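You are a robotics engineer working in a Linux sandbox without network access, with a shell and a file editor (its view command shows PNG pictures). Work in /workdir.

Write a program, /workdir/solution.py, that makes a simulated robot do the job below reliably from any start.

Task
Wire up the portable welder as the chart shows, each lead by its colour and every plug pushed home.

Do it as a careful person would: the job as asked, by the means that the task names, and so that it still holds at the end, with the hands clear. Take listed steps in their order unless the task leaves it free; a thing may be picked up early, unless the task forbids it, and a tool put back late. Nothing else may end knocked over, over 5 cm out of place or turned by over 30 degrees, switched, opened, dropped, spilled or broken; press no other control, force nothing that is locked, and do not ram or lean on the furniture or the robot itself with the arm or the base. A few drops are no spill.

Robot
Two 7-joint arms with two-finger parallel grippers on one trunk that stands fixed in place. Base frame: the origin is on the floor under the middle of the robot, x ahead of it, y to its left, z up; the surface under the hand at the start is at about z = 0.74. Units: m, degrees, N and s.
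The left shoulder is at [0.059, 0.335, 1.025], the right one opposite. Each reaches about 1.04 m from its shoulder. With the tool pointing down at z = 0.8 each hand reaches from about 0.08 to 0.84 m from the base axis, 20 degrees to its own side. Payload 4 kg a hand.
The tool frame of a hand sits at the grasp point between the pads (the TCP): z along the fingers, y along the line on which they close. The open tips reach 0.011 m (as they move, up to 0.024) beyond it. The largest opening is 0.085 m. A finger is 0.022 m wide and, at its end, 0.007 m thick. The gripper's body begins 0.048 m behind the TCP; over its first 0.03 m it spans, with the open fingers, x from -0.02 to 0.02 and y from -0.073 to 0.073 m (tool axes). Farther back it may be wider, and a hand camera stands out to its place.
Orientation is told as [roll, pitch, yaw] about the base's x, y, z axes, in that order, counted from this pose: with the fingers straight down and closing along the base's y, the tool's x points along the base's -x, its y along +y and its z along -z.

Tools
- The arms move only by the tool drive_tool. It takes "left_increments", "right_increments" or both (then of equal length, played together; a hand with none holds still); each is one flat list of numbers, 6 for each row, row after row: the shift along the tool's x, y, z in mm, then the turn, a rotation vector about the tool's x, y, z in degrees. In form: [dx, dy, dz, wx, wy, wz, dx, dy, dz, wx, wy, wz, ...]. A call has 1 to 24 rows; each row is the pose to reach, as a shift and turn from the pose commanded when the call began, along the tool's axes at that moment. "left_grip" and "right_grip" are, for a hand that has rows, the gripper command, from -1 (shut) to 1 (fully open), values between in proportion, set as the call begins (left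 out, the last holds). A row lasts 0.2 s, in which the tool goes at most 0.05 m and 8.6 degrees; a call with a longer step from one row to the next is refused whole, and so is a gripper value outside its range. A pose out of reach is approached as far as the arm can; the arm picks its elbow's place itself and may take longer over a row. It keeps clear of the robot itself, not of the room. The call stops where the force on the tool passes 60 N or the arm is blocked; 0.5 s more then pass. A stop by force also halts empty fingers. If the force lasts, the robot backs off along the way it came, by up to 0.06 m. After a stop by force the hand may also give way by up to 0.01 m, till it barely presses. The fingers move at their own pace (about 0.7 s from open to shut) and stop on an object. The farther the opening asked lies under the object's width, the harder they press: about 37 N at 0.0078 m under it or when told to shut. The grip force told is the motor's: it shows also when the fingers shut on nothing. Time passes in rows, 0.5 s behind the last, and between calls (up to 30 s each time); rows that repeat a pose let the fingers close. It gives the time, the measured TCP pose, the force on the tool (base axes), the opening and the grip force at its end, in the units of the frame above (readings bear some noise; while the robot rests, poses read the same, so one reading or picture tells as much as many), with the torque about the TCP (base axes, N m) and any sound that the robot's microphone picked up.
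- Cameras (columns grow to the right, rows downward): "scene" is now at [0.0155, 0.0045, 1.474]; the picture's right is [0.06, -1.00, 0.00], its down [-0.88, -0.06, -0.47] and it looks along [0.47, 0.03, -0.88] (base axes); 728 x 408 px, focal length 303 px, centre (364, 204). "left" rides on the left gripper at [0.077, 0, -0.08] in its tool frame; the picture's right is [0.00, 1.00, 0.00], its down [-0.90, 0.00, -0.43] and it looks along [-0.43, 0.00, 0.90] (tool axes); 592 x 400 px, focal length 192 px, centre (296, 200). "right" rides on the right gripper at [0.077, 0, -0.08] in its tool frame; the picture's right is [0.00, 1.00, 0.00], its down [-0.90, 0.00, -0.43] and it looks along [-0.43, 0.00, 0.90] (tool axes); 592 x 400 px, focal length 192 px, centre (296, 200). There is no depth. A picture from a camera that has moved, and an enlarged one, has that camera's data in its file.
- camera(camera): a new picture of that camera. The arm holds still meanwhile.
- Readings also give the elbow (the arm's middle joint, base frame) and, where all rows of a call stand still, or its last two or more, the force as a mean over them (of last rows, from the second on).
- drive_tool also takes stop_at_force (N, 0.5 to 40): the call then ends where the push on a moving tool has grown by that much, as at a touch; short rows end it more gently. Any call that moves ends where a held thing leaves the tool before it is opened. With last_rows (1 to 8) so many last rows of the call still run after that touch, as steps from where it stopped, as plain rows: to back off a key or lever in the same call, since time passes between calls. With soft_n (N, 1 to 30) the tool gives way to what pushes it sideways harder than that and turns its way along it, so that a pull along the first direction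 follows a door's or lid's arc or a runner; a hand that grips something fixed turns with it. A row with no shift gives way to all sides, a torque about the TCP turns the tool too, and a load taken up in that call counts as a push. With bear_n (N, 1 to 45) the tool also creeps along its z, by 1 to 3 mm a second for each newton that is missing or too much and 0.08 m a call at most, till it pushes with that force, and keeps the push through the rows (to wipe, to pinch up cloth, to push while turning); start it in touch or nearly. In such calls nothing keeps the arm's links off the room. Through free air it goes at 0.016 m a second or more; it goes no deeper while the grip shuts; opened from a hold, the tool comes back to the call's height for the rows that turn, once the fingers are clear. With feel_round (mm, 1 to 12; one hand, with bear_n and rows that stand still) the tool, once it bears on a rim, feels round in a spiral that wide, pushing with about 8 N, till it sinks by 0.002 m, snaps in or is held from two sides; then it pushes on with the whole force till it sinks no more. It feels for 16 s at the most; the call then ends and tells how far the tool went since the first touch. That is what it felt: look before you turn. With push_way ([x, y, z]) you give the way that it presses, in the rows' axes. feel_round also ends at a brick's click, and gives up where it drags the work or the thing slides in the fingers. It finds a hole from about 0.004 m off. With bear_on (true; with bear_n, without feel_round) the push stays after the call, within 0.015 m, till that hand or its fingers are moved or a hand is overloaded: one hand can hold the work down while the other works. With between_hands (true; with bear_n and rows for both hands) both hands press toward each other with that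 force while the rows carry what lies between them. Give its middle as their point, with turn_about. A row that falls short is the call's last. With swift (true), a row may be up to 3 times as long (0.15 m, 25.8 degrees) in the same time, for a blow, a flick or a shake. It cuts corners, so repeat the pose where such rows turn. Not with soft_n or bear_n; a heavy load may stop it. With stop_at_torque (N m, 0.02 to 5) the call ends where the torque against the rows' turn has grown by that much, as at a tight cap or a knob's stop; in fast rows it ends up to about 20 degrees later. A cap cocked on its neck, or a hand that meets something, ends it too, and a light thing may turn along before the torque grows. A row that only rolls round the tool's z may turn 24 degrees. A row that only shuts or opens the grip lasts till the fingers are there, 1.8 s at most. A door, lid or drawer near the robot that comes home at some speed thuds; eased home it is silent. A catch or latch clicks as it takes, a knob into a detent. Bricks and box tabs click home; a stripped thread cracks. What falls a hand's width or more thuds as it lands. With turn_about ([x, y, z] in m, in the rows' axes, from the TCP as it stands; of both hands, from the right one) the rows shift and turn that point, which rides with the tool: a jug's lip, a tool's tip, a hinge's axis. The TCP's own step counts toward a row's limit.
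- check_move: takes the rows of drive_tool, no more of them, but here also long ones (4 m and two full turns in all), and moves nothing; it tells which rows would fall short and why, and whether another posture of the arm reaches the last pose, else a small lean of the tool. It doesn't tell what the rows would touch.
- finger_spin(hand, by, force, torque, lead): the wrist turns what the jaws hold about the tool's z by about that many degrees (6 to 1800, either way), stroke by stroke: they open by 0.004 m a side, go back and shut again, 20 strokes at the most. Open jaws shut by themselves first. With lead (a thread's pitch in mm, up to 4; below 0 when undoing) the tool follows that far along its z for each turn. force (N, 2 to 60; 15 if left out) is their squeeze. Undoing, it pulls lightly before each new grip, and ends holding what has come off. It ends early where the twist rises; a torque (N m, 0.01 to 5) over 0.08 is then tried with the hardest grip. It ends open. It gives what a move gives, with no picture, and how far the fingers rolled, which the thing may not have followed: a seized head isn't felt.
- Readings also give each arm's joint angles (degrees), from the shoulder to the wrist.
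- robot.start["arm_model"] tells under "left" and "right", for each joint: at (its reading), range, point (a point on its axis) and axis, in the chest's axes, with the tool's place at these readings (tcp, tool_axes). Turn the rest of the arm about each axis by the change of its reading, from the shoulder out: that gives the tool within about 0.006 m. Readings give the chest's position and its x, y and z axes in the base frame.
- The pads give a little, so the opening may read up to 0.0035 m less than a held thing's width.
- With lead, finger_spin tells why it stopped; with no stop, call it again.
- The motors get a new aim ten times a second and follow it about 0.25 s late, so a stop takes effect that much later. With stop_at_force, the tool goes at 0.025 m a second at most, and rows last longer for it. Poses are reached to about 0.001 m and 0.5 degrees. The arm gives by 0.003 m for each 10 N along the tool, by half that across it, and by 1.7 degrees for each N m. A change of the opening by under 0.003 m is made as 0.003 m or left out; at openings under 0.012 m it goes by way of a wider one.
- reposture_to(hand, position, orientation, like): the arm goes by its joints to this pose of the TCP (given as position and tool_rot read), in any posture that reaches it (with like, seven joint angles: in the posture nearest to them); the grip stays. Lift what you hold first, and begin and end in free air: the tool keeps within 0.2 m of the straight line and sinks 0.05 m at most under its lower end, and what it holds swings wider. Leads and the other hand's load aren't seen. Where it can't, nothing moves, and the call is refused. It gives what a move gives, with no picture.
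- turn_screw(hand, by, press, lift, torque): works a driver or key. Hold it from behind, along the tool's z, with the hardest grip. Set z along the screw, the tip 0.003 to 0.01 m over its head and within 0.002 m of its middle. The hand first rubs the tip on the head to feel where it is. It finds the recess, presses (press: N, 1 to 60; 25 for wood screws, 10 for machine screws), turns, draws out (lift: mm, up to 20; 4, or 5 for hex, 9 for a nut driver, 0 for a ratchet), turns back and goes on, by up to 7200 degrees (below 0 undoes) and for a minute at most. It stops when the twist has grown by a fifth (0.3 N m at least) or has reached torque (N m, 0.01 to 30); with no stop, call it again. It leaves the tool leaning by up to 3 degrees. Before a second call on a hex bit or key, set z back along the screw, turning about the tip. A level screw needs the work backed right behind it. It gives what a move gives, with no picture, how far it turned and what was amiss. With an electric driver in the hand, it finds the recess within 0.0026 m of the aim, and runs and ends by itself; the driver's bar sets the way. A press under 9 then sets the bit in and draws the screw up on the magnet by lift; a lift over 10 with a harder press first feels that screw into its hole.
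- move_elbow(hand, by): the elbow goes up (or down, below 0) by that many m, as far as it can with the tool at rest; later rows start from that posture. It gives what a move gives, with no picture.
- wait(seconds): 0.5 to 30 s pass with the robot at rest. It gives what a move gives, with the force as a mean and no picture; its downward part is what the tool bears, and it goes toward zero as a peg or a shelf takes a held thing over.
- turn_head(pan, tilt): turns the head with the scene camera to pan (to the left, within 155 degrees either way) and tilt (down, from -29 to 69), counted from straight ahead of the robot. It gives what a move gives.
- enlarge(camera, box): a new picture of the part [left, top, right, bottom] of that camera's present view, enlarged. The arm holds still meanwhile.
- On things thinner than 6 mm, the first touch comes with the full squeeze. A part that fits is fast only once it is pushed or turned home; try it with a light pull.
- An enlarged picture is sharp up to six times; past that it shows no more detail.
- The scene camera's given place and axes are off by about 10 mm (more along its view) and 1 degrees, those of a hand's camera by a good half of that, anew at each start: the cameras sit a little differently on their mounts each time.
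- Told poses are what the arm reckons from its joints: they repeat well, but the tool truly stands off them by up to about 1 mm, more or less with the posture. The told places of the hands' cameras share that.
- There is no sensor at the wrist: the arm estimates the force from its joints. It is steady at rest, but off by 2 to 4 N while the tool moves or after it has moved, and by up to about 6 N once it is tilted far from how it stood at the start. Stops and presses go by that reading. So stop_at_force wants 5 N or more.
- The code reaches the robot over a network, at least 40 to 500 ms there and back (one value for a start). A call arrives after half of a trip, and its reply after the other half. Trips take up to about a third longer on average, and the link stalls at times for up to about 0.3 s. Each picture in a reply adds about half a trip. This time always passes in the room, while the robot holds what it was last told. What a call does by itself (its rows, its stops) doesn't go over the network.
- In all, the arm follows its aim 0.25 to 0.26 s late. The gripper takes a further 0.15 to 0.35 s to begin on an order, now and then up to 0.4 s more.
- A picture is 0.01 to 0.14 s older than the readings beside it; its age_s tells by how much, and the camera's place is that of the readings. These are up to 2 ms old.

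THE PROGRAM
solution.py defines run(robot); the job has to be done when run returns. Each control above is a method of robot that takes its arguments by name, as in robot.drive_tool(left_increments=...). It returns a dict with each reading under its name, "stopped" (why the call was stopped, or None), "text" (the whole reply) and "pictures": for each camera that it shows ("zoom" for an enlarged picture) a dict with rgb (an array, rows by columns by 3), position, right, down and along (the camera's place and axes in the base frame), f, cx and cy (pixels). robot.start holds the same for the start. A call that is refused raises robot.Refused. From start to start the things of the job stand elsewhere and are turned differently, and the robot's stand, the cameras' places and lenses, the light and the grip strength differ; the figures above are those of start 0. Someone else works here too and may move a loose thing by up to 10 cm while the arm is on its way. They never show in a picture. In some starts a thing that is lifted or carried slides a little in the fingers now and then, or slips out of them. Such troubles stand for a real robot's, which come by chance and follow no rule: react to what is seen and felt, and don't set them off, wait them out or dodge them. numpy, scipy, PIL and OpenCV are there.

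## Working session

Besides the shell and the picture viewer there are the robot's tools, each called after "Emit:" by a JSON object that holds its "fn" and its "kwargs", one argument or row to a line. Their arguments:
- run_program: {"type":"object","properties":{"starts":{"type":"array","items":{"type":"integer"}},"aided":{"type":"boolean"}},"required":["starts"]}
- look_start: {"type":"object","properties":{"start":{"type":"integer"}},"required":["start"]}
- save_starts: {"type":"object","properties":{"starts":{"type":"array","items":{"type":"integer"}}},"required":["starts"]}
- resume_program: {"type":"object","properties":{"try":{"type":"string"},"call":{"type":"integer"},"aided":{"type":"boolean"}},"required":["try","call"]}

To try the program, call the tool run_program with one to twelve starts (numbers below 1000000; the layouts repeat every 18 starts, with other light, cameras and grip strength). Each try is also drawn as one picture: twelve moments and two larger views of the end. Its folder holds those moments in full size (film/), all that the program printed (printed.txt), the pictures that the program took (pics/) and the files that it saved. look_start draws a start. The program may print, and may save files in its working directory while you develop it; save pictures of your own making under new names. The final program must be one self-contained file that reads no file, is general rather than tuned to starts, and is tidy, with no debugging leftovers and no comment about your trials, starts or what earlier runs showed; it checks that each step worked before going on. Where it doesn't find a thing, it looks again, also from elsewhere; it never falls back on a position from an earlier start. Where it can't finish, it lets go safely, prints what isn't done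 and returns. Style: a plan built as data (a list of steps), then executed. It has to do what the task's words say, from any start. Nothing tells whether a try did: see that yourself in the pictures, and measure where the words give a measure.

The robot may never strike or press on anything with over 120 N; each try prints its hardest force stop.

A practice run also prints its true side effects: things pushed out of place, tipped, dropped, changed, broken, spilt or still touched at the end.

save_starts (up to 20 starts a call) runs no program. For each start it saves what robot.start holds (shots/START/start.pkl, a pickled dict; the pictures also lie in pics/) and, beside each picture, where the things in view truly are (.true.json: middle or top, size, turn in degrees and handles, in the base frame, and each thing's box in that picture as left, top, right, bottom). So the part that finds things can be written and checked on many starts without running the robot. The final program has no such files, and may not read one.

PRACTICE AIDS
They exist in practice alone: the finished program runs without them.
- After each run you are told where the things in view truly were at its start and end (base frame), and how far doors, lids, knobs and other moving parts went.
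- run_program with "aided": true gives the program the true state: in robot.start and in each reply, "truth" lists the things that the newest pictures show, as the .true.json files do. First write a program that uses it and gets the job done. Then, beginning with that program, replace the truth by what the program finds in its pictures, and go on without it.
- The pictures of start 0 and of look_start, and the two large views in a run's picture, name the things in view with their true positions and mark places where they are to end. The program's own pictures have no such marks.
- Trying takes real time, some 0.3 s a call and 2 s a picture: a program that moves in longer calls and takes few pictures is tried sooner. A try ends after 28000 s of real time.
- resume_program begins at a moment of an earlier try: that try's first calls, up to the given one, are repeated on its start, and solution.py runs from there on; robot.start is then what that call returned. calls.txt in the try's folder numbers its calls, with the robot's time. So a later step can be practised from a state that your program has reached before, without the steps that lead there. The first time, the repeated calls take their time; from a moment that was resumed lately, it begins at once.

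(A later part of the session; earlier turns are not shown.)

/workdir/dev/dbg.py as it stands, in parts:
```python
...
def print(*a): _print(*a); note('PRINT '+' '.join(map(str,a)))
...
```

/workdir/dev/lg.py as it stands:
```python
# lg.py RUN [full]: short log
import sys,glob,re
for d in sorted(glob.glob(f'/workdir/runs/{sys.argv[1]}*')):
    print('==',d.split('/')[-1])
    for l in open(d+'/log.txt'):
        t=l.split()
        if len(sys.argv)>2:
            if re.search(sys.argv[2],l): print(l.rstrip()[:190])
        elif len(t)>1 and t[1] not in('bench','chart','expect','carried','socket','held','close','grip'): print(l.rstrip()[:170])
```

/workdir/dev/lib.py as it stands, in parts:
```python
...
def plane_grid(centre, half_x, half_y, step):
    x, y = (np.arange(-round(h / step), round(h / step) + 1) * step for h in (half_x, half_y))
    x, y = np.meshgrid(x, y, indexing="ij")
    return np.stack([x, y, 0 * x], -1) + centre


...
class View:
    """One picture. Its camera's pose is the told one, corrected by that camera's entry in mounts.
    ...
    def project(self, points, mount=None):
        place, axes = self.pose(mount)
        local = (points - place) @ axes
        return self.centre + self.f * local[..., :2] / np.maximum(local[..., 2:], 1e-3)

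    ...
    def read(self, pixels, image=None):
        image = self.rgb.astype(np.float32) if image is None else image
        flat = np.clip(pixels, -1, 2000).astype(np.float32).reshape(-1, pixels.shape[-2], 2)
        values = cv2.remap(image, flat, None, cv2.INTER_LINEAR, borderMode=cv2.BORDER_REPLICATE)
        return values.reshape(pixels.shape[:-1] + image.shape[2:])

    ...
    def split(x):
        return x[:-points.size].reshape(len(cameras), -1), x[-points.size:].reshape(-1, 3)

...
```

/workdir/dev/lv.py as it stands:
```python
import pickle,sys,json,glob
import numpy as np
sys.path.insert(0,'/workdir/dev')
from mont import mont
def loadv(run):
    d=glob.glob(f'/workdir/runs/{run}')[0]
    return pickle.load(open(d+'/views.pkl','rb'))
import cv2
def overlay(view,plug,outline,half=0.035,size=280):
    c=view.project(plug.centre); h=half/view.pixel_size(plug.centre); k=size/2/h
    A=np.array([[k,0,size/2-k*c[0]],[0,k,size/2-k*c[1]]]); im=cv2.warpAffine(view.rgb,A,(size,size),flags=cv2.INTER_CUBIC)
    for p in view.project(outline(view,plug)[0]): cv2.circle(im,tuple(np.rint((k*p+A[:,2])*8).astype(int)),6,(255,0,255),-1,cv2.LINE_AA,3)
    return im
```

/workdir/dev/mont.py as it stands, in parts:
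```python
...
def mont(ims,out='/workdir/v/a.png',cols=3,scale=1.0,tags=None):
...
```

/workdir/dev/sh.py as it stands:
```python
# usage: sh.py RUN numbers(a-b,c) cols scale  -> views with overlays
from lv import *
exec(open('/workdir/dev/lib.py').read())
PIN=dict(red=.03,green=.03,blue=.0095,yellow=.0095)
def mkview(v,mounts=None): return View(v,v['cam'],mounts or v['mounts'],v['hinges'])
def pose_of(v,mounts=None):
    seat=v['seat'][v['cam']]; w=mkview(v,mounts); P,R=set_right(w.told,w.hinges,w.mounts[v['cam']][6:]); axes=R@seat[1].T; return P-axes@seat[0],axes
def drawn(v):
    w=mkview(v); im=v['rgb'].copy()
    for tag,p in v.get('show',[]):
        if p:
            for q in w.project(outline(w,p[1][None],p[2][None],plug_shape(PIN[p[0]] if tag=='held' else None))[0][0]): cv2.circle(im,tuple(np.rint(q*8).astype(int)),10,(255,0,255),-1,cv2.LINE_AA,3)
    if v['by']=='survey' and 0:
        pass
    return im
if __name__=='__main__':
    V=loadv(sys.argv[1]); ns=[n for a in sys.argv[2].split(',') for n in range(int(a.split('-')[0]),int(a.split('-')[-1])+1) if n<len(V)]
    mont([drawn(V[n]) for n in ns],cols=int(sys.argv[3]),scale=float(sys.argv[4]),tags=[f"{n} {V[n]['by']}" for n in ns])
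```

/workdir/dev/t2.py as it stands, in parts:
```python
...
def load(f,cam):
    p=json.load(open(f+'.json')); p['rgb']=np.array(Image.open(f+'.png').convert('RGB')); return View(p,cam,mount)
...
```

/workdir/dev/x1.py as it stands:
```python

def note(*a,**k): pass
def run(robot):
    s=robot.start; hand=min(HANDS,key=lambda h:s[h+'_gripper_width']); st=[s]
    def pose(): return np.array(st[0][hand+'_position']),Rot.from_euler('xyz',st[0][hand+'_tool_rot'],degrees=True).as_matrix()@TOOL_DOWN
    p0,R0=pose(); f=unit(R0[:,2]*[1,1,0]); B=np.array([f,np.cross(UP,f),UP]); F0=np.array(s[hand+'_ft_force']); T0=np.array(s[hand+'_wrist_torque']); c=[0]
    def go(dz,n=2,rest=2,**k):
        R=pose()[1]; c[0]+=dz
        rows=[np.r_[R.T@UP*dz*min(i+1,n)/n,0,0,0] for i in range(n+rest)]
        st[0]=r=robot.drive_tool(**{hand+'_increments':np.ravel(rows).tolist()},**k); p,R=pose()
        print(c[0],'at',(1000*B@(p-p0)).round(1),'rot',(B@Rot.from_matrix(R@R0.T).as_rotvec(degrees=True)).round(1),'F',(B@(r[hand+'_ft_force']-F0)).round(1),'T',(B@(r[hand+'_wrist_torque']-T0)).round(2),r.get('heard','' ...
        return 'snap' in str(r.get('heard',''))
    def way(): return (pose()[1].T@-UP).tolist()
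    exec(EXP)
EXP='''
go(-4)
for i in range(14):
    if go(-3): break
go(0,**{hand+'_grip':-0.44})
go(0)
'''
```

View /workdir/runs/012_start0/film.png

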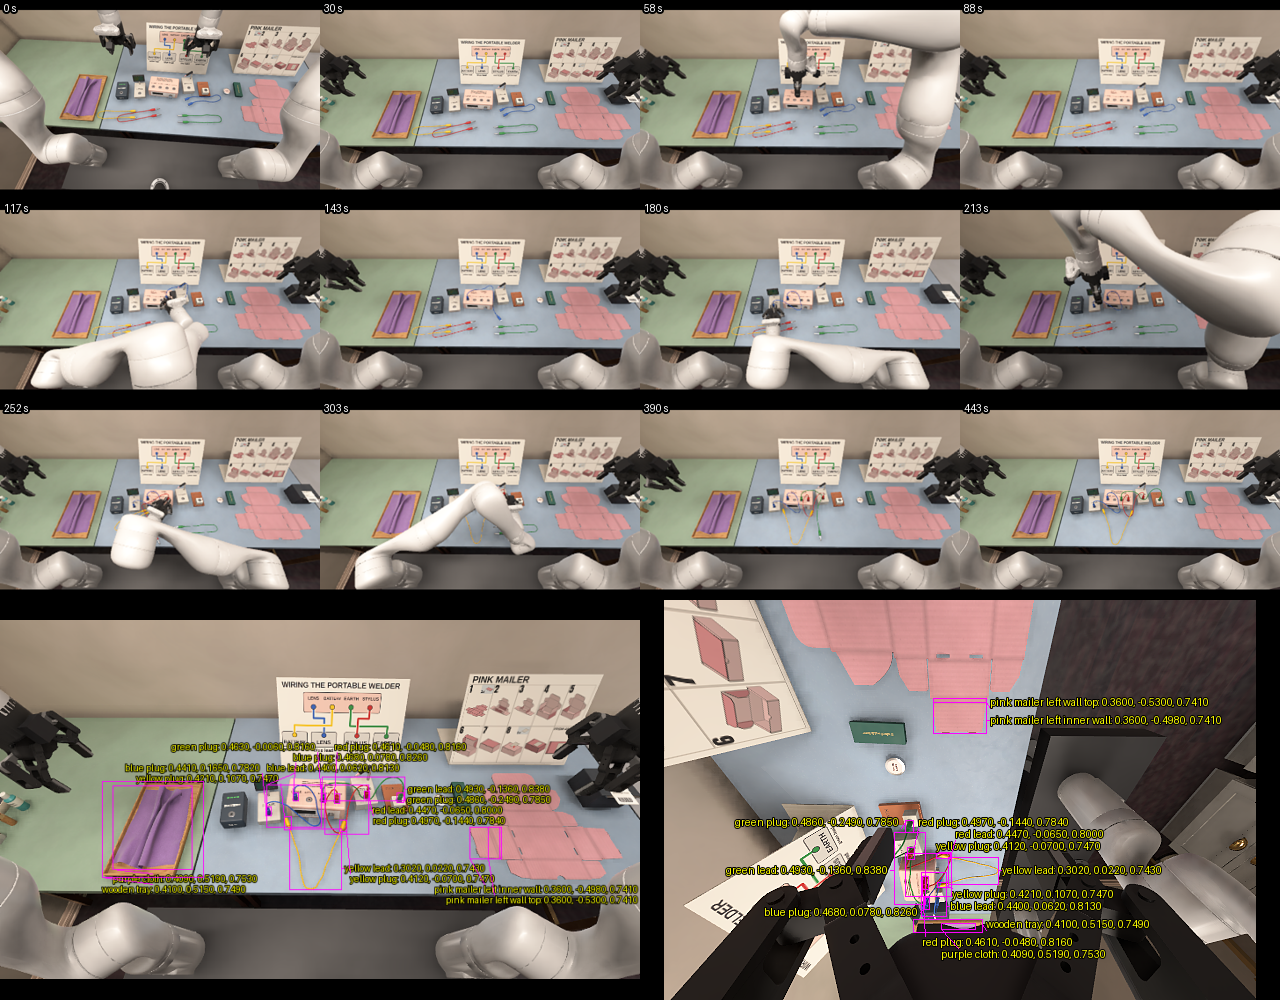

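```bash
cd /workdir/dev; cat map1.py; cat mont.py; python3 - <<'E'
import json,glob
t=json.load(open('/workdir/shots/0/pics/000_scene.true.json'))
for x in (t if isinstance(t,list) else t['things']): print(json.dumps(x)[:260])
E
```

```text
import pickle,sys
from kin import *
st=pickle.load(open('../shots/0/start.pkl','rb'))
k=Kin(st['arm_model']['left'],np.array(st['chest position']))
print(np.round(k.fk(np.zeros(7))[2][0],3),np.round(k.fk(np.zeros(7))[3][0],2))
rng=np.random.default_rng(0)
def best(p,R):
    q0=np.radians(np.c_[rng.uniform(-90,90,60),rng.uniform(0,70,60),rng.uniform(-90,90,60),rng.uniform(60,130,60),rng.uniform(-90,90,60),rng.uniform(20,90,60),rng.uniform(-170,170,60)])
    q,e,P=k.ik(q0,p,R,40,0.2)
    m=np.degrees(np.minimum(q-k.lo,k.hi-q).min(1)); ok=(e<2e-3)&(P[:,3,2]>1.05)
    if not ok.any(): return -1,None
    i=np.argmax(np.where(ok,m,-1)); return m[i],np.degrees(q[i]).round()
th=np.radians(45)
azs=range(-180,180,30)
print('az      ',' '.join(f'{a:4d}' for a in azs))
for x in (0.26,0.33,0.40):
  for y in (-0.2,-0.1,0,0.1,0.2):
    print(f'G {x} {y:5}',' '.join(f'{best(np.array([x,y,0.766]),grasp_R(np.radians(a),th))[0]:4.0f}' for a in azs))
for x in (0.43,0.56):
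  for y in (-0.25,-0.14,0,0.08,0.18,0.28):
    print(f'I {x} {y:5}',' '.join(f'{best(np.array([x,y,0.84]),insert_R(np.radians(a),th))[0]:4.0f}' for a in azs))
import sys,glob,pickle
from PIL import Image,ImageDraw
import numpy as np
def mont(ims,out='/workdir/v/a.png',cols=3,scale=1.0,tags=None):
    ims=[Image.fromarray(i) if isinstance(i,np.ndarray) else i for i in ims]
    ims=[i.resize((int(i.width*scale),int(i.height*scale)),Image.LANCZOS) for i in ims]
    w=max(i.width for i in ims);h=max(i.height for i in ims)
    im=Image.new('RGB',(w*min(cols,len(ims)),h*((len(ims)+cols-1)//cols)))
    for k,i in enumerate(ims):
        im.paste(i,((k%cols)*w,(k//cols)*h))
        if tags: ImageDraw.Draw(im).text(((k%cols)*w+3,(k//cols)*h+3),str(tags[k]),fill=(255,255,0),stroke_width=1,stroke_fill=(0,0,0))
    im.save(out)
if __name__=='__main__':
    d=glob.glob(f'/workdir/runs/{sys.argv[1]}*')[0]
    fs=sorted(f for f in glob.glob(d+'/pics/*.png') if '/000_' not in f)
    if len(sys.argv)>4: fs=[f for f in fs if any((int(a.split('-')[0])<=int(f.split('/')[-1].split('_')[0])<=int(a.split('-')[-1])) for a in sys.argv[4].split(','))]
    mont([Image.open(f) for f in fs],cols=int(sys.argv[2]),scale=float(sys.argv[3]),tags=[f.split('/')[-1][:-4] for f in fs])
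{"name": "yellow lead", "centre": [0.295, 0.31, 0.744], "corners": [[0.276, 0.396, 0.742], [0.283, 0.208, 0.747], [0.324, 0.212, 0.747], [0.301, 0.398, 0.742]], "top_z": 0.747, "box": [222, 228, 294, 248]}
{"name": "yellow plug", "centre": [0.285, 0.187, 0.747], "size": [0.014, 0.014, 0.048], "yaw": 66.0, "tilt": 89, "foot_top_z": [0.74, 0.754], "box": [293, 241, 311, 247]}
{"name": "yellow plug", "centre": [0.326, 0.19, 0.747], "size": [0.014, 0.014, 0.048], "yaw": -172.0, "tilt": 90, "foot_top_z": [0.74, 0.754], "box": [294, 227, 312, 232]}
{"name": "blue lead", "centre": [0.445, -0.263, 0.743], "corners": [[0.409, -0.175, 0.747], [0.448, -0.35, 0.742], [0.474, -0.347, 0.742], [0.444, -0.155, 0.747]], "top_z": 0.747, "box": [433, 192, 503, 210]}
{"name": "blue plug", "centre": [0.398, -0.156, 0.747], "size": [0.014, 0.014, 0.048], "yaw": -146.0, "tilt": 90, "foot_top_z": [0.74, 0.754], "box": [425, 209, 441, 218]}
{"name": "blue plug", "centre": [0.433, -0.137, 0.747], "size": [0.014, 0.014, 0.048], "yaw": -142.0, "tilt": 90, "foot_top_z": [0.74, 0.754], "box": [418, 198, 433, 206]}
{"name": "red lead", "centre": [0.293, 0.185, 0.743], "corners": [[0.257, 0.266, 0.742], [0.299, 0.081, 0.747], [0.338, 0.093, 0.747], [0.284, 0.275, 0.742]], "top_z": 0.747, "box": [266, 227, 342, 255]}
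{"name": "red plug", "centre": [0.307, 0.05, 0.747], "size": [0.014, 0.014, 0.068], "yaw": -77.0, "tilt": 90, "foot_top_z": [0.74, 0.754], "box": [342, 236, 368, 244]}
{"name": "red plug", "centre": [0.346, 0.062, 0.747], "size": [0.014, 0.014, 0.068], "yaw": -2.0, "tilt": 90, "foot_top_z": [0.74, 0.754], "box": [339, 223, 364, 230]}
{"name": "green lead", "centre": [0.308, -0.245, 0.743], "corners": [[0.28, -0.146, 0.747], [0.302, -0.334, 0.742], [0.332, -0.327, 0.742], [0.32, -0.142, 0.747]], "top_z": 0.747, "box": [429, 237, 504, 257]}
{"name": "green plug", "centre": [0.278, -0.114, 0.747], "size": [0.014, 0.014, 0.068], "yaw": -10.0, "tilt": 90, "foot_top_z": [0.74, 0.754], "box": [404, 252, 431, 257]}
{"name": "green plug", "centre": [0.318, -0.11, 0.747], "size": [0.014, 0.014, 0.068], "yaw": -5.0, "tilt": 90, "foot_top_z": [0.74, 0.754], "box": [403, 237, 429, 243]}
{"name": "stylus stand", "centre": [0.527, -0.141, 0.797], "size": [0.072, 0.11, 0.114], "yaw": -83.0, "tilt": 0, "foot_top_z": [0.74, 0.854], "box": [412, 138, 443, 191]}
{"name": "lens stand", "centre": [0.471, 0.169, 0.795], "size": [0.072, 0.112, 0.109], "yaw": -83.0, "tilt": 0, "foot_top_z": [0.74, 0.849], "box": [301, 146, 332, 202]}
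{"name": "battery pack", "centre": [0.455, 0.277, 0.765], "size": [0.072, 0.11, 0.05], "yaw": -84.0, "tilt": 0, "foot_top_z": [0.74, 0.79], "box": [262, 163, 295, 204]}
{"name": "earth block", "centre": [0.516, -0.248, 0.76], "size": [0.072, 0.11, 0.04], "yaw": -86.0, "tilt": 0, "foot_top_z": [0.74, 0.78], "box": [448, 163, 479, 197]}
```

```bash
cd /workdir/dev; python3 lg.py 012_start3 | cut -c1-150; python3 lg.py 012_start2 | tail -12 | cut -c1-150
```

```text
== 012_start3
79 plugs blue p0=[0.437 -0.093 0.747 0.058 0.998 0.004] p1=[0.477 -0.095 0.747 0.056 0.998 0.010]
100 route arm=left socket=('welder', 0) style=(78, 0, 0.03) cost=0.408 q=[62 37 34 56 -19.8 92 59] ok=True good=True
108 touch short=[0.531 -0.655 -0.491] F=[1.5 -0.900 2.6] stopped=False
127 hole #21 off=[0.589 0.026 -0.049] miss=0.041
133 more F=[-4.9 1.2 11.9] gap=3.2
135 more F=[-5.1 0.500 15.2] gap=2.4
137 push heard=snap gap=-1.4 F=[-3.6 0.900 13.9]
142 short by=[0.190 1.4 -7.2] q=[72 66 4.3 101 -87 -74 13.8] text=time_s: 142.3 left_position: [0.5162, -0.0348, 0.8335] left_tool_rot: [-0.5, 79.3, -
142 seated #23 off=[-0.038 0.209 -0.044] share=0.857
157 plugs blue p0=[0.431 -0.078 0.747 -0.852 0.523 0.014]
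164 route arm=right socket=('lens', 0) style=(70, 0, 0.03) cost=1.0 q=[-8.2 40 -77 76 39 92 -94] ok=True good=True
172 touch short=[0.765 -0.827 -0.744] F=[2.8 -0.500 2.9] stopped=False
188 hole #31 off=[-0.273 -0.290 0.892] miss=0.041
196 more F=[-7.0 -4.6 15.3] gap=3.5
198 push heard=snap gap=-0.650 F=[-7.0 -3.7 11.8]
203 short by=[0.702 0.881 -6.3] q=[64 78 -17.1 85 101 95 -160] text=time_s: 203.4 left_position: [0.3599, 0.5, 1.08] left_tool_rot: [0.1, -10.2, -90.3
203 seated #34 off=[0.019 0.070 -0.390] share=1.0
214 plugs red p0=[0.445 -0.010 0.746 0.005 -1.000 -0.008] p1=[0.485 -0.010 0.747 -0.003 -1.000 0.010]
225 route arm=left socket=('welder', 3) style=(60, 0, 0.03) cost=1.3 q=[7.7 39 -58 64 33 92 -147] ok=True good=True
233 touch short=[0.925 0.258 -0.819] F=[-0.100 1.4 3.5] stopped=False
248 nohole #42
258 more F=[5.7 0.000 21.2] gap=14.7
260 more F=[6.7 0.300 23.3] gap=13.7
262 push heard= gap=12.5 F=[7.4 0.500 24.9]
277 more F=[-2.5 -3.9 9.3] gap=2.2
279 more F=[-4.0 -3.0 12.3] gap=2.2
281 more F=[-5.3 -1.7 15.9] gap=2.1
283 push heard= gap=2.1 F=[-6.7 -0.300 19.7]
293 PRINT connect stylus: the left hand did not get where it was sent: stopped in row 3 (left hand): the held thing left the tool; the commanded pose 
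300 plugs red p0=[0.428 -0.067 0.749 -0.935 -0.329 -0.131] p1=[0.606 -0.147 0.829 0.035 -0.009 -0.999]
312 route arm=right socket=('stylus', 0) style=(50, -50, 0.03) cost=4.0 q=[-7.7 31 -41 70 19.6 86 85] ok=True good=True
320 touch short=[0.575 0.147 -0.832] F=[0.500 1.0 1.0] stopped=False
336 PRINT connect stylus: the right hand did not get where it was sent: stopped in row 12 (right hand): the held thing left the tool; the commanded po
345 plugs yellow p0=[0.385 0.051 0.746 0.140 -0.990 0.000] p1=[0.423 0.057 0.747 0.206 -0.978 0.008]
356 route arm=right socket=('battery', 0) style=(78, 0, 0.022) cost=1.0 q=[46 33 -5.8 58 3.2 89 51] ok=True good=True
364 touch short=[-0.400 0.146 -0.238] F=[-0.300 -0.600 5.8] stopped=False
383 hole #59 off=[1.3 0.292 0.821] miss=0.091
389 more F=[-5.5 -4.1 16.1] gap=7.0
391 more F=[-6.7 -5.4 18.9] gap=6.9
393 more F=[-7.1 -5.7 21.7] gap=6.8
395 push heard= gap=6.1 F=[-6.8 -7.4 24.0]
405 more F=[-4.1 -3.6 10.6] gap=4.3
407 more F=[-5.2 -4.7 12.8] gap=3.2
409 push heard=snap gap=-0.639 F=[-5.7 -6.3 13.0]
415 short by=[-0.375 0.683 -7.9] q=[81 82 8.8 79 -83 -80 18.0] text=time_s: 414.6 left_position: [0.3598, 0.5, 1.0796] left_tool_rot: [0.2, -10.1, -89
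415 seated #63 off=[-0.048 -0.069 0.247] share=1.0
430 plugs yellow p0=[0.431 0.102 0.747 -0.675 -0.737 -0.022]
437 route arm=left socket=('welder', 1) style=(70, 0, 0.03) cost=0.416 q=[-14.3 39 -81 80 38 92 -110] ok=True good=True
445 touch short=[-0.064 0.090 -0.833] F=[2.8 0.500 4.0] stopped=False
460 nohole #71
479 PRINT connect battery: the left hand did not get where it was sent: it fell short
485 plugs yellow p0=[0.400 0.054 0.752 -0.052 -0.864 -0.500]
493 route arm=left socket=('welder', 1) style=(78, 0, 0.03) cost=0.200 q=[28.8 20.5 -17.8 80 6.2 81 -133] ok=True good=True
501 touch short=[-0.333 -0.210 -1.0] F=[0.900 0.300 0.100] stopped=False
515 nohole #80
533 PRINT connect battery: the left hand did not get where it was sent: it fell short
540 plugs green p0=[0.338 -0.123 0.747 0.500 0.866 0.003] p1=[0.373 -0.143 0.747 0.510 0.860 0.009]
551 route arm=left socket=('welder', 2) style=(78, 0, 0.03) cost=0.643 q=[65 35 13.9 55 -7.9 90 67] ok=True good=True
559 touch short=[0.310 0.085 -0.717] F=[0.900 0.500 1.4] stopped=False
577 nohole #89
598 PRINT connect earth: the left hand did not get where it was sent: it fell short
607 plugs green p0=[0.364 -0.098 0.748 -0.389 0.921 0.028] p1=[0.363 -0.138 0.750 0.692 0.722 0.008]
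617 route arm=left socket=('welder', 2) style=(78, 0, 0.03) cost=0.200 q=[75 37 43 58 -24.2 92 27.8] ok=True good=True
625 touch short=[0.158 -0.408 -0.519] F=[0.800 0.500 1.2] stopped=False
638 nohole #98
658 PRINT connect earth: the left hand did not get where it was sent: it fell short
673 PRINT filled 3
390 hole #77 off=[0.272 0.250 -0.731] miss=0.030
398 push heard=snap gap=0.767 F=[0.600 0.400 10.7]
403 seated #79 off=[-0.080 0.328 0.313] share=0.653
417 plugs green p0=[0.250 -0.096 0.747 -0.818 0.576 0.007]
423 route arm=left socket=('earth', 0) style=(78, 0, 0.03) cost=0.825 q=[28.6 47 -84 71 47 98 -65] ok=True good=True
429 touch short=[0.803 0.095 -1.3] F=[-0.600 -0.100 3.9] stopped=False
442 hole #87 off=[-0.136 0.268 -0.036] miss=0.036
450 more F=[0.600 3.6 9.1] gap=2.3
452 push heard=snap gap=0.069 F=[0.700 4.5 10.4]
457 short by=[-1.9 -0.514 -5.7] q=[70 76 -24.8 85 115 93 -153] text=time_s: 456.9 left_position: [0.408, -0.2345, 0.8039] left_tool_rot: [4.0, 78.7, 1
457 seated #89 off=[-0.012 -0.045 -1.1] share=0.735
467 PRINT filled 7
```

```bash
cd /workdir/dev; python3 - <<'E'
s=open('x1.py').read()
s=s[:s.index("EXP='''")]+'''EXP=\'\'\'
go(0,n=1,rest=1,bear_n=26,feel_round=3,push_way=way())
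print(st[0]['text'][-500:], st[0]['time_s']-s['time_s'])
go(0)
go(0,**{hand+'_grip':-0.44})
go(0)
go(3)
\'\'\'
'''
open('x1.py','w').write(s)
E
cat lib.py x1.py > ../solution.py
```

```text
(no output)
```

Emit:
{"fn": "resume_program", "kwargs": {
  "try": "012_start4",
  "call": 152
}}

```text
start 4: the program ran to its end; ended at 276 s after 5 calls; force stops 0; side effects: none; picture: runs/014_start4/film.png
truly, at the start (base frame, m): yellow lead middle [0.299, 0.17, 0.743]; yellow plug middle [0.24, 0.06, 0.747], turned 174.0 degrees; yellow plug middle [0.278, 0.047, 0.747], turned -177.0 degrees; blue lead middle [0.329, -0.148, 0.743]; blue plug middle [0.344, -0.024, 0.747], turned 174.0 degrees; blue plug middle [0.382, -0.036, 0.747], turned -30.0 degrees; red lead middle [0.347, 0.259, 0.744]; red plug middle [0.322, 0.127, 0.747], turned 176.0 degrees; red plug middle [0.361, 0.125, 0.747], turned 178.0 degrees; green lead middle [0.302, -0.214, 0.744]; green plug middle [0.245, -0.092, 0.747], turned -161.0 degrees; green plug middle [0.293, -0.079, 0.747], turned 178.0 degrees; stylus stand middle [0.533, -0.144, 0.797], turned -98.0 degrees; battery pack middle [0.525, 0.273, 0.765], turned -88.0 degrees; portable welder middle [0.498, 0.019, 0.776], turned -99.0 degrees; lens stand middle [0.481, 0.18, 0.795], turned -90.0 degrees
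truly, at the end (base frame, m): yellow lead middle [0.298, 0.17, 0.743]; yellow plug middle [0.24, 0.06, 0.747], turned 172.0 degrees; yellow plug middle [0.277, 0.048, 0.747], turned -179.0 degrees; blue lead middle [0.46, 0.069, 0.821]; blue plug middle [0.45, 0.18, 0.782], turned -135.0 degrees; blue plug middle [0.487, 0.085, 0.827], turned -151.0 degrees; red lead middle [0.47, -0.03, 0.835]; red plug middle [0.504, -0.14, 0.784], turned -11.0 degrees; red plug middle [0.466, -0.039, 0.816], turned -21.0 degrees; green lead middle [0.32, -0.208, 0.743]; green plug middle [0.245, -0.092, 0.747], turned 1.0 degrees; green plug middle [0.297, -0.077, 0.747], turned 21.0 degrees; stylus stand middle [0.533, -0.144, 0.797], turned -98.0 degrees; earth block middle [0.538, -0.242, 0.76], turned -88.0 degrees; portable welder middle [0.498, 0.019, 0.776], turned -99.0 degrees; round tin middle [0.505, -0.395, 0.748], turned -90.0 degrees
0 at [ -1.7   1.  -34.7] rot [ 0.2 -3.   1.8] F [0.1 0.7 2.3] T [-0.08  0.19 -0.01] snap stopped in row 2 (left hand): it sank and bears ag {'bear_n': 26, 'feel_round': 3, 'push_way': [-0.9755345439458565, 0.003069532352050902, 0.21982477462626762]}
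right_joint angles: [-33.8, 8.9, 3.8, 91.3, -8.6, 86.1, -51.4]
right_elbow: [0.1108, -0.3708, 1.4399]
left joints allow a turn about the tool's z of: [320.0, -50.0]
the left tool went since the first touch: [-0.0019, 0.0006, -0.0299]
chest position: [0.0002, 0.0, 1.0247]
chest axes: [[1.0, 0.0, 0.0], [0.0, 1.0, 0.0], [0.0, 0.0, 1.0]]
head pan, tilt: [0.1, 57.0]
heard: snap
stopped in row 2 (left hand): it sank and bears again, or is held from two sides; the commanded pose is now the measured one 4.699999999999989
0 at [ -1.7   1.  -34.6] rot [ 0.2 -3.   1.8] F [0.5 0.9 1.9] T [-0.09  0.21 -0.02]   
0 at [ -1.8   1.1 -34.7] rot [ 0.2 -3.   1.8] F [0.2 0.8 1.3] T [-0.07  0.18 -0.03]   {'left_grip': -0.44}
0 at [ -1.7   1.1 -34.6] rot [ 0.2 -3.   1.8] F [0.2 0.7 1.2] T [-0.07  0.15 -0.01]   
3 at [ -1.8   1.1 -32. ] rot [ 0.2 -3.   1.8] F [ 1.8 -0.3  2.1] T [-0.06  0.29  0.09]
```

```bash
cd /workdir/dev; python3 - <<'E'
s=open('x1.py').read()
s=s[:s.index("EXP='''")]+'''EXP=\'\'\'
side(1.5,2.0)
go(0,n=1,rest=1,bear_n=26,feel_round=4,push_way=way())
print(st[0]['text'][-200:], st[0]['time_s']-s['time_s'])
go(0,**{hand+'_grip':-0.44})
\'\'\'
'''
s=s.replace("    def way():","""    def side(a,b):
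        R=pose()[1]; st[0]=robot.drive_tool(**{hand+'_increments':np.r_[R.T@(a*B[0]+b*B[1]),0,0,0].tolist()*3})
    def way():""")
open('x1.py','w').write(s)
E
cat lib.py x1.py > ../solution.py; grep -n "" ../runs/012_start1/calls.txt | sed -n 278,292p | cut -c1-150; grep -n "" ../runs/012_start3/calls.txt | sed -n 108,135p | cut -c1-130
```

```text
278:278 497.9 s enlarge
279:279 498.0 s enlarge
280:280 500.0 s drive_tool
281:281 502.4 s drive_tool
282:282 506.0 s drive_tool
283:283 507.8 s drive_tool
284:284 509.6 s drive_tool
285:285 511.4 s drive_tool
286:286 514.2 s drive_tool
287:287 514.3 s enlarge
288:288 516.2 s drive_tool
289:289 518.4 s drive_tool
290:290 522.2 s drive_tool
291:291 524.0 s drive_tool
292:292 525.8 s drive_tool
108:108 224.9 s reposture_to
109:109 225.2 s check_move
110:110 227.9 s drive_tool
111:111 228.2 s enlarge
112:112 229.9 s drive_tool
113:113 233.0 s drive_tool
114:114 234.4 s drive_tool
115:115 236.2 s drive_tool
116:116 238.4 s drive_tool
117:117 238.7 s enlarge
118:118 239.6 s check_move
119:119 243.8 s drive_tool
120:120 244.3 s enlarge
121:121 245.1 s enlarge
122:122 248.3 s drive_tool
123:123 248.6 s enlarge
124:124 249.2 s enlarge
125:125 251.5 s drive_tool
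126:126 253.9 s drive_tool
127:127 258.2 s drive_tool
128:128 260.2 s drive_tool
129:129 262.2 s drive_tool
130:130 265.1 s drive_tool
131:131 265.4 s enlarge
132:132 267.9 s drive_tool
133:133 268.3 s enlarge
134:134 270.1 s drive_tool
135:135 272.8 s drive_tool
```

Emit:
{"fn": "resume_program", "kwargs": {
  "try": "012_start4",
  "call": 152
}}

```text
start 4: the program ran to its end; ended at 273 s after 3 calls; force stops 0; side effects: none; picture: runs/015_start4/film.png
truly, at the start (base frame, m): yellow lead middle [0.299, 0.17, 0.743]; yellow plug middle [0.24, 0.06, 0.747], turned 174.0 degrees; yellow plug middle [0.278, 0.047, 0.747], turned -177.0 degrees; blue lead middle [0.329, -0.148, 0.743]; blue plug middle [0.344, -0.024, 0.747], turned 174.0 degrees; blue plug middle [0.382, -0.036, 0.747], turned -30.0 degrees; red lead middle [0.347, 0.259, 0.744]; red plug middle [0.322, 0.127, 0.747], turned 176.0 degrees; red plug middle [0.361, 0.125, 0.747], turned 178.0 degrees; green lead middle [0.302, -0.214, 0.744]; green plug middle [0.245, -0.092, 0.747], turned -161.0 degrees; green plug middle [0.293, -0.079, 0.747], turned 178.0 degrees; stylus stand middle [0.533, -0.144, 0.797], turned -98.0 degrees; battery pack middle [0.525, 0.273, 0.765], turned -88.0 degrees; portable welder middle [0.498, 0.019, 0.776], turned -99.0 degrees; lens stand middle [0.481, 0.18, 0.795], turned -90.0 degrees
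truly, at the end (base frame, m): yellow lead middle [0.298, 0.17, 0.743]; yellow plug middle [0.24, 0.06, 0.747], turned 172.0 degrees; yellow plug middle [0.277, 0.048, 0.747], turned -179.0 degrees; blue lead middle [0.46, 0.069, 0.821]; blue plug middle [0.45, 0.18, 0.782], turned -135.0 degrees; blue plug middle [0.487, 0.085, 0.827], turned -151.0 degrees; red lead middle [0.47, -0.03, 0.835]; red plug middle [0.504, -0.14, 0.784], turned -11.0 degrees; red plug middle [0.466, -0.039, 0.816], turned -21.0 degrees; green lead middle [0.32, -0.208, 0.743]; green plug middle [0.245, -0.092, 0.747], turned 1.0 degrees; green plug middle [0.297, -0.077, 0.747], turned 21.0 degrees; stylus stand middle [0.533, -0.144, 0.797], turned -98.0 degrees; earth block middle [0.538, -0.242, 0.76], turned -88.0 degrees; portable welder middle [0.498, 0.019, 0.776], turned -99.0 degrees; round tin middle [0.505, -0.395, 0.748], turned -90.0 degrees
0 at [ -1.4   1.1 -34.8] rot [-0.1 -2.9  1.8] F [-0.   1.4  2.9] T [-0.1   0.41 -0.24] snap stopped in row 2 (left hand): it sank and bears ag {'bear_n': 26, 'feel_round': 4, 'push_way': [-0.9755345439458564, 0.0026858612622045475, 0.21982979715595843]}
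, [0.0, 1.0, 0.0], [0.0, 0.0, 1.0]]
head pan, tilt: [0.1, 57.0]
heard: snap
stopped in row 2 (left hand): it sank and bears again, or is held from two sides; the commanded pose is now the measured one 6.399999999999977
0 at [ -1.5   1.2 -34.8] rot [-0.1 -2.9  1.7] F [0.3 1.7 1.6] T [-0.12  0.36 -0.24]   {'left_grip': -0.44}
```

```bash
cd /workdir/dev; sed -i 's/^side(1.5,2.0)$/pass/' x1.py; cat lib.py x1.py > ../solution.py
```

```text
(no output)
```

Emit:
{"fn": "resume_program", "kwargs": {
  "try": "012_start3",
  "call": 125
}}

```text
start 3: the program ran to its end; ended at 272 s after 2 calls; force stops 0; side effects: none; picture: runs/016_start3/film.png
truly, at the start (base frame, m): yellow lead middle [0.387, 0.175, 0.743]; yellow plug middle [0.385, 0.051, 0.747], turned -161.0 degrees; yellow plug middle [0.424, 0.057, 0.747], turned -159.0 degrees; blue lead middle [0.45, -0.218, 0.743]; blue plug middle [0.437, -0.094, 0.747], turned -177.0 degrees; blue plug middle [0.477, -0.096, 0.747], turned -139.0 degrees; red lead middle [0.465, 0.112, 0.743]; red plug middle [0.445, -0.021, 0.747], turned -172.0 degrees; red plug middle [0.485, -0.021, 0.747], turned -10.0 degrees; green lead middle [0.3, -0.24, 0.73]; green plug middle [0.342, -0.114, 0.747], turned 150.0 degrees; green plug middle [0.377, -0.135, 0.747], turned 149.0 degrees; battery pack middle [0.59, 0.17, 0.765], turned -92.0 degrees; lens stand middle [0.581, 0.08, 0.795], turned -90.0 degrees; earth block middle [0.58, -0.347, 0.76], turned -89.0 degrees; round tin middle [0.605, -0.495, 0.748], turned -90.0 degrees
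truly, at the end (base frame, m): yellow lead middle [0.386, 0.175, 0.743]; yellow plug middle [0.385, 0.051, 0.747], turned -156.0 degrees; yellow plug middle [0.423, 0.057, 0.747], turned -140.0 degrees; blue lead middle [0.56, -0.035, 0.827]; blue plug middle [0.55, 0.08, 0.782], turned -165.0 degrees; blue plug middle [0.574, -0.024, 0.826], turned -169.0 degrees; red lead middle [0.563, -0.022, 0.809]; red plug middle [0.428, -0.076, 0.747], turned 112.0 degrees; red plug middle [0.578, -0.16, 0.819], turned 143.0 degrees; green lead middle [0.3, -0.24, 0.73]; green plug middle [0.342, -0.114, 0.747], turned 150.0 degrees; green plug middle [0.377, -0.135, 0.747], turned 149.0 degrees; portable welder middle [0.608, -0.081, 0.776], turned -78.0 degrees; stylus stand middle [0.627, -0.248, 0.797], turned -96.0 degrees; earth block middle [0.58, -0.347, 0.76], turned -89.0 degrees; lens stand middle [0.581, 0.08, 0.795], turned -90.0 degrees
truly, parts that move: pink mailer left inner wall turns from 90 (shut) to 0 (open) degrees: 0 at the start, 0 to 0 on the way, 0 at the end; pink mailer left wall top turns from 90 (shut) to 0 (open) degrees: 0 at the start, 0 to 0 on the way, 0 at the end
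0 at [ -4.3  -1.3 -15. ] rot [-0.7 -0.3 -1.1] F [-1.  -4.9  6.6] T [-0.06 -0.35  0.07]   {'bear_n': 26, 'feel_round': 4, 'push_way': [-0.8181497174250234, 0.020067393897605146, 0.5746549743798559]}
ol went since the first touch: [-0.0047, -0.0019, -0.0051]
chest position: [-0.0002, 0.0001, 1.0248]
chest axes: [[1.0, 0.0, 0.0001], [0.0, 1.0, 0.0], [-0.0001, 0.0, 1.0]]
head pan, tilt: [-0.1, 57.0] 18.0
0 at [ -4.3  -1.2 -14.8] rot [-0.7 -0.3 -1. ] F [-1.5 -1.5 -0.7] T [ 0.16 -0.39  0.11]   {'left_grip': -0.44}
```

Emit:
{"fn": "resume_program", "kwargs": {
  "try": "012_start1",
  "call": 280
}}

```text
start 1: the program ran to its end; ended at 509 s after 2 calls; force stops 0; side effects: none; picture: runs/017_start1/film.png
truly, at the start (base frame, m): yellow lead middle [0.339, 0.277, 0.743]; yellow plug middle [0.344, 0.153, 0.747], turned -158.0 degrees; yellow plug middle [0.383, 0.161, 0.747], turned -156.0 degrees; blue lead middle [0.46, -0.207, 0.743]; blue plug middle [0.435, -0.085, 0.747], turned -65.0 degrees; blue plug middle [0.475, -0.084, 0.747], turned -139.0 degrees; red lead middle [0.442, 0.293, 0.743]; red plug middle [0.468, 0.161, 0.747], turned -150.0 degrees; red plug middle [0.506, 0.174, 0.747], turned 7.0 degrees; green lead middle [0.41, -0.106, 0.743]; green plug middle [0.428, 0.008, 0.747], turned 1.0 degrees; green plug middle [0.467, 0.013, 0.747], turned -7.0 degrees; stylus stand middle [0.597, -0.143, 0.797], turned -93.0 degrees; portable welder middle [0.577, 0.019, 0.776], turned -85.0 degrees; earth block middle [0.586, -0.249, 0.76], turned -81.0 degrees; lens stand middle [0.602, 0.18, 0.795], turned -83.0 degrees
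truly, at the end (base frame, m): yellow lead middle [0.577, 0.165, 0.834]; yellow plug middle [0.581, 0.278, 0.804], turned -48.0 degrees; yellow plug middle [0.552, 0.037, 0.827], turned 9.0 degrees; blue lead middle [0.556, 0.063, 0.833]; blue plug middle [0.571, 0.175, 0.782], turned -145.0 degrees; blue plug middle [0.549, 0.079, 0.826], turned -164.0 degrees; red lead middle [0.55, -0.027, 0.837]; red plug middle [0.567, -0.142, 0.784], turned -49.0 degrees; red plug middle [0.561, -0.046, 0.817], turned 32.0 degrees; green lead middle [0.569, -0.142, 0.828]; green plug middle [0.557, -0.255, 0.784], turned 172.0 degrees; green plug middle [0.557, -0.004, 0.816], turned -154.0 degrees; earth block middle [0.586, -0.25, 0.76], turned -80.0 degrees; stylus stand middle [0.597, -0.143, 0.797], turned -92.0 degrees; round tin middle [0.605, -0.395, 0.748], turned -90.0 degrees; green box middle [0.625, -0.47, 0.749], turned -2.0 degrees
truly, parts that move: pink mailer left inner wall turns from 90 (shut) to 0 (open) degrees: 0 at the start, 0 to 0 on the way, 0 at the end; pink mailer left front ear turns from 90 (shut) to 0 (open) degrees: -0 at the start, -0 to -0 on the way, -0 at the end; pink mailer left wall top turns from 90 (shut) to 0 (open) degrees: 0 at the start, 0 to 0 on the way, 0 at the end; pink mailer left outer wall turns from 90 (shut) to 0 (open) degrees: -0 at the start, -0 to -0 on the way, -0 at the end
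0 at [ -0.4  -1.  -45.8] rot [ 0.1 -6.9  1.3] F [-1.  -1.2 -0.6] T [ 0.09 -0.23  0.07] snap stopped in row 2 (left hand): it sank and bears ag {'bear_n': 26, 'feel_round': 4, 'push_way': [-0.9918944425900297, 0.0006653056948901538, 0.12706286683113485]}
, [0.0, 1.0, 0.0], [0.0, 0.0, 1.0]]
head pan, tilt: [0.0, 57.0]
heard: snap
stopped in row 2 (left hand): it sank and bears again, or is held from two sides; the commanded pose is now the measured one 7.199999999999989
0 at [ -0.4  -1.  -45.7] rot [ 0.1 -6.9  1.3] F [-0.8 -0.4 -1.3] T [ 0.12 -0.18  0.08]   {'left_grip': -0.44}
```

```bash
cd /workdir/dev; python3 lg.py 012_start3 '^(2[2-9][0-9]|30[0-9]) ' | cut -c1-170; python3 sh.py 012_start3 38-46 3 0.7
```

```text
== 012_start3
225 route arm=left socket=('welder', 3) style=(60, 0, 0.03) cost=1.3 q=[7.7 39 -58 64 33 92 -147] ok=True good=True
228 close #38 moved=[0.013 -0.025 0.306] way=[-0.000 -1.000 0.003] shares=[0.980 1.0 1.0 0.898] ahead=1.0 reverse=0.467
233 touch short=[0.925 0.258 -0.819] F=[-0.100 1.4 3.5] stopped=False
236 grip style=(60, 0, 0.03) width=13.9 force=29.7
236 expect at=[-2.4 0.015 23.5] slant=60
238 held #39 at=[-3.3 0.778 24.7] by=[-0.934 0.778 1.2] slant=60 wy=0.004 support=0.562
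244 carried heading=12.3 turns=0 extra=0.000 q=[52 54 -28.3 90 90 80 -137] F=[1.3 1.2 0.800]
244 held #40 at=[-4.6 0.938 29.2] by=[-1.3 0.160 4.5] slant=54 wy=0.025 support=0.479
244 socket #41 off=[0.566 0.159 0.000]
248 nohole #42
248 held #43 at=[-5.2 0.925 30] by=[-0.673 -0.013 0.787] slant=55 wy=0.023 support=0.438
258 more F=[5.7 0.000 21.2] gap=14.7
260 more F=[6.7 0.300 23.3] gap=13.7
262 push heard= gap=12.5 F=[7.4 0.500 24.9]
265 held #44 at=[5.2 1.0 23.2] by=[10.4 0.124 -6.8] slant=85 wy=0.013 support=0.575
268 held #45 at=[5.3 1.0 23.1] by=[0.071 -0.031 -0.049] slant=85 wy=0.014 support=0.656
277 more F=[-2.5 -3.9 9.3] gap=2.2
279 more F=[-4.0 -3.0 12.3] gap=2.2
281 more F=[-5.3 -1.7 15.9] gap=2.1
283 push heard= gap=2.1 F=[-6.7 -0.300 19.7]
286 held #46 at=[5.2 0.812 23.3] by=[-0.088 -0.206 0.175] slant=89 wy=0.044 support=0.566
293 PRINT connect stylus: the left hand did not get where it was sent: stopped in row 3 (left hand): the held thing left the tool; the commanded pose is now the measured 
300 plugs red p0=[0.428 -0.067 0.749 -0.935 -0.329 -0.131] p1=[0.606 -0.147 0.829 0.035 -0.009 -0.999]
```

View /workdir/v/a.png

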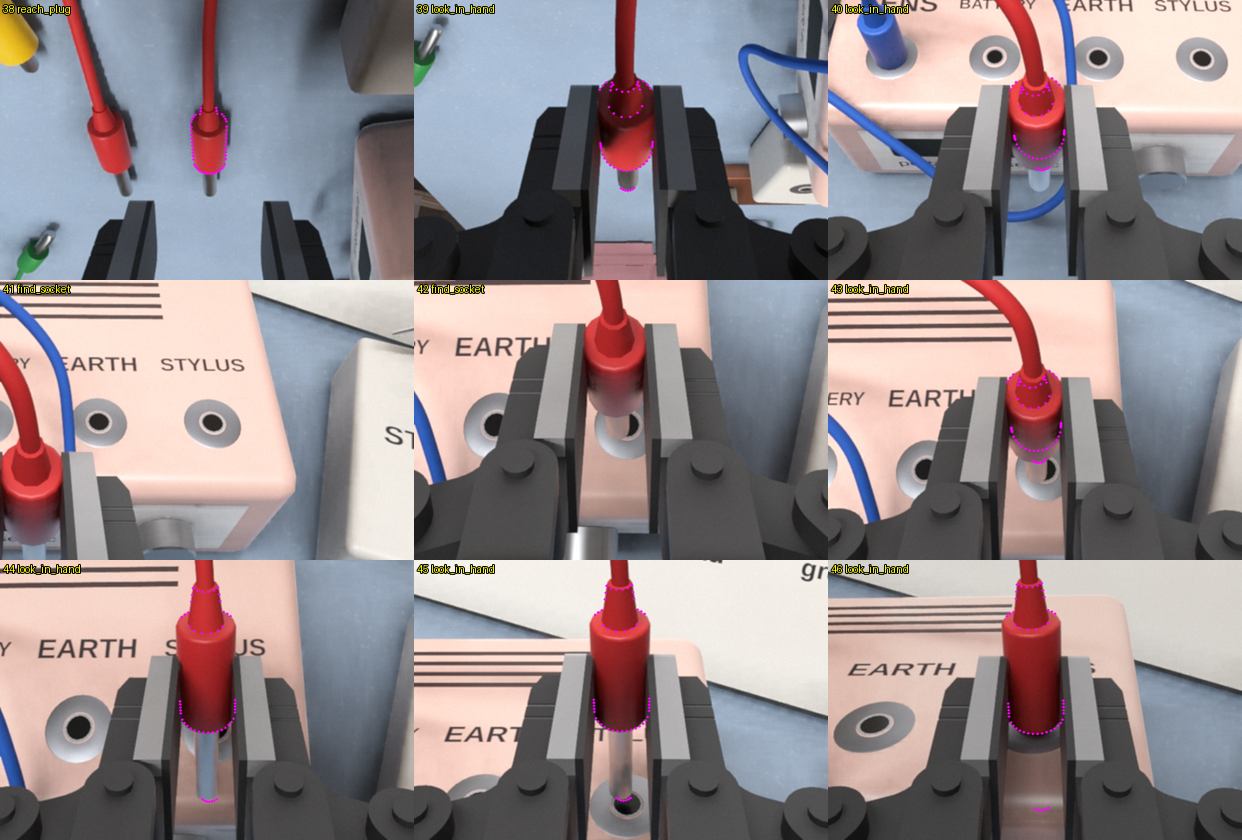

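```bash
cd /workdir/dev; cat > sv.py <<'E'
# sv.py RUN... : survey scene views
import sys
from lv import *
ims=[];tags=[]
cam=sys.argv[3]
for run in sys.argv[4:]:
    name,_,sel=run.partition(':')
    V=loadv(name); S=[(i,v) for i,v in enumerate(V) if v['by']=='survey' and (v['cam']==cam or cam=='all')]
    if sel: S=[S[int(k)] for k in sel.split(',')]
    for i,v in S: ims.append(v['rgb']); tags.append(f"{name} #{i} t={v['t']:.0f}")
mont(ims,cols=int(sys.argv[1]),scale=float(sys.argv[2]),tags=tags)
E
python3 sv.py 2 1.0 scene 012_start0:0,2,3,4 012_start2:0,1
```

```text
(no output)
```

View /workdir/v/a.png

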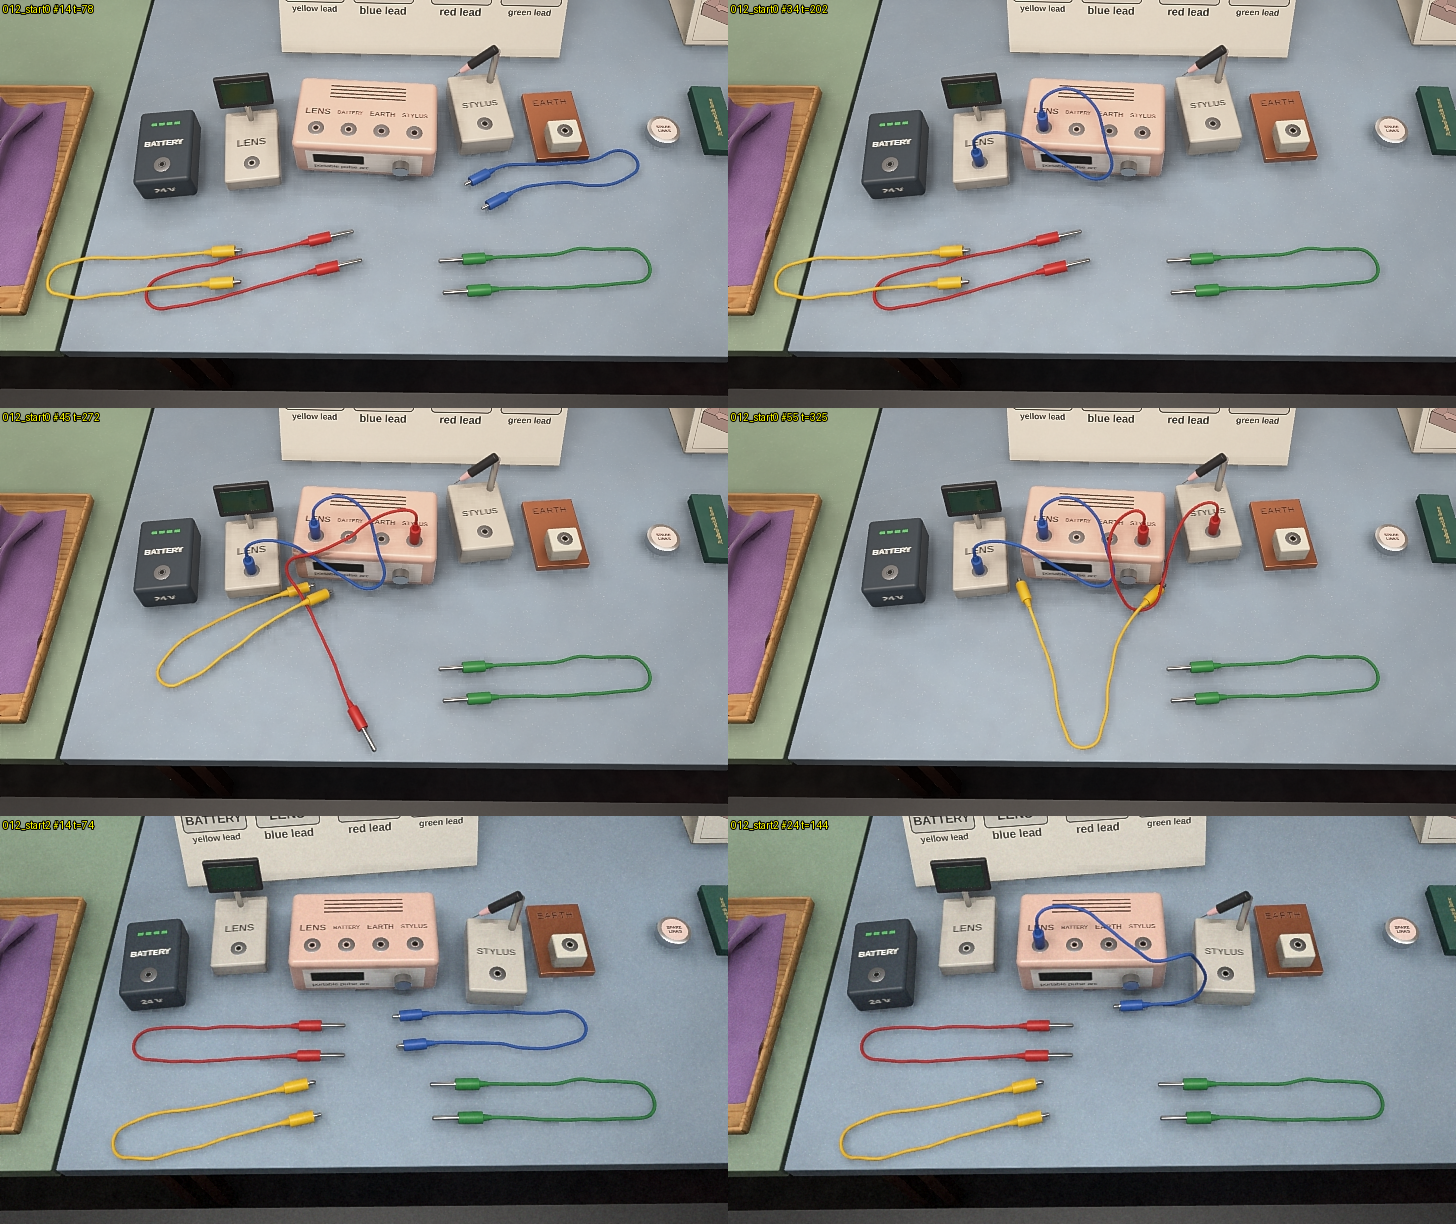

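```bash
cd /workdir/dev; cat > t20.py <<'E'
import pickle,numpy as np,cv2
from mont import mont
exec(open('lib.py').read())
ims=[]
for s in range(18):
    st=pickle.load(open(f'../shots/{s}/start.pkl','rb'))
    v=View(st['pictures']['scene'],'scene',{'scene':np.zeros(13)})
    g=plane_grid(np.array([0.40,0,0.745]),0.22,0.48,0.002)[::-1,::-1]
    ims.append(v.read(v.project(g)).astype(np.uint8))
mont(ims,cols=3,tags=list(range(18)))
E
python3 t20.py
```

```text
(no output)
```

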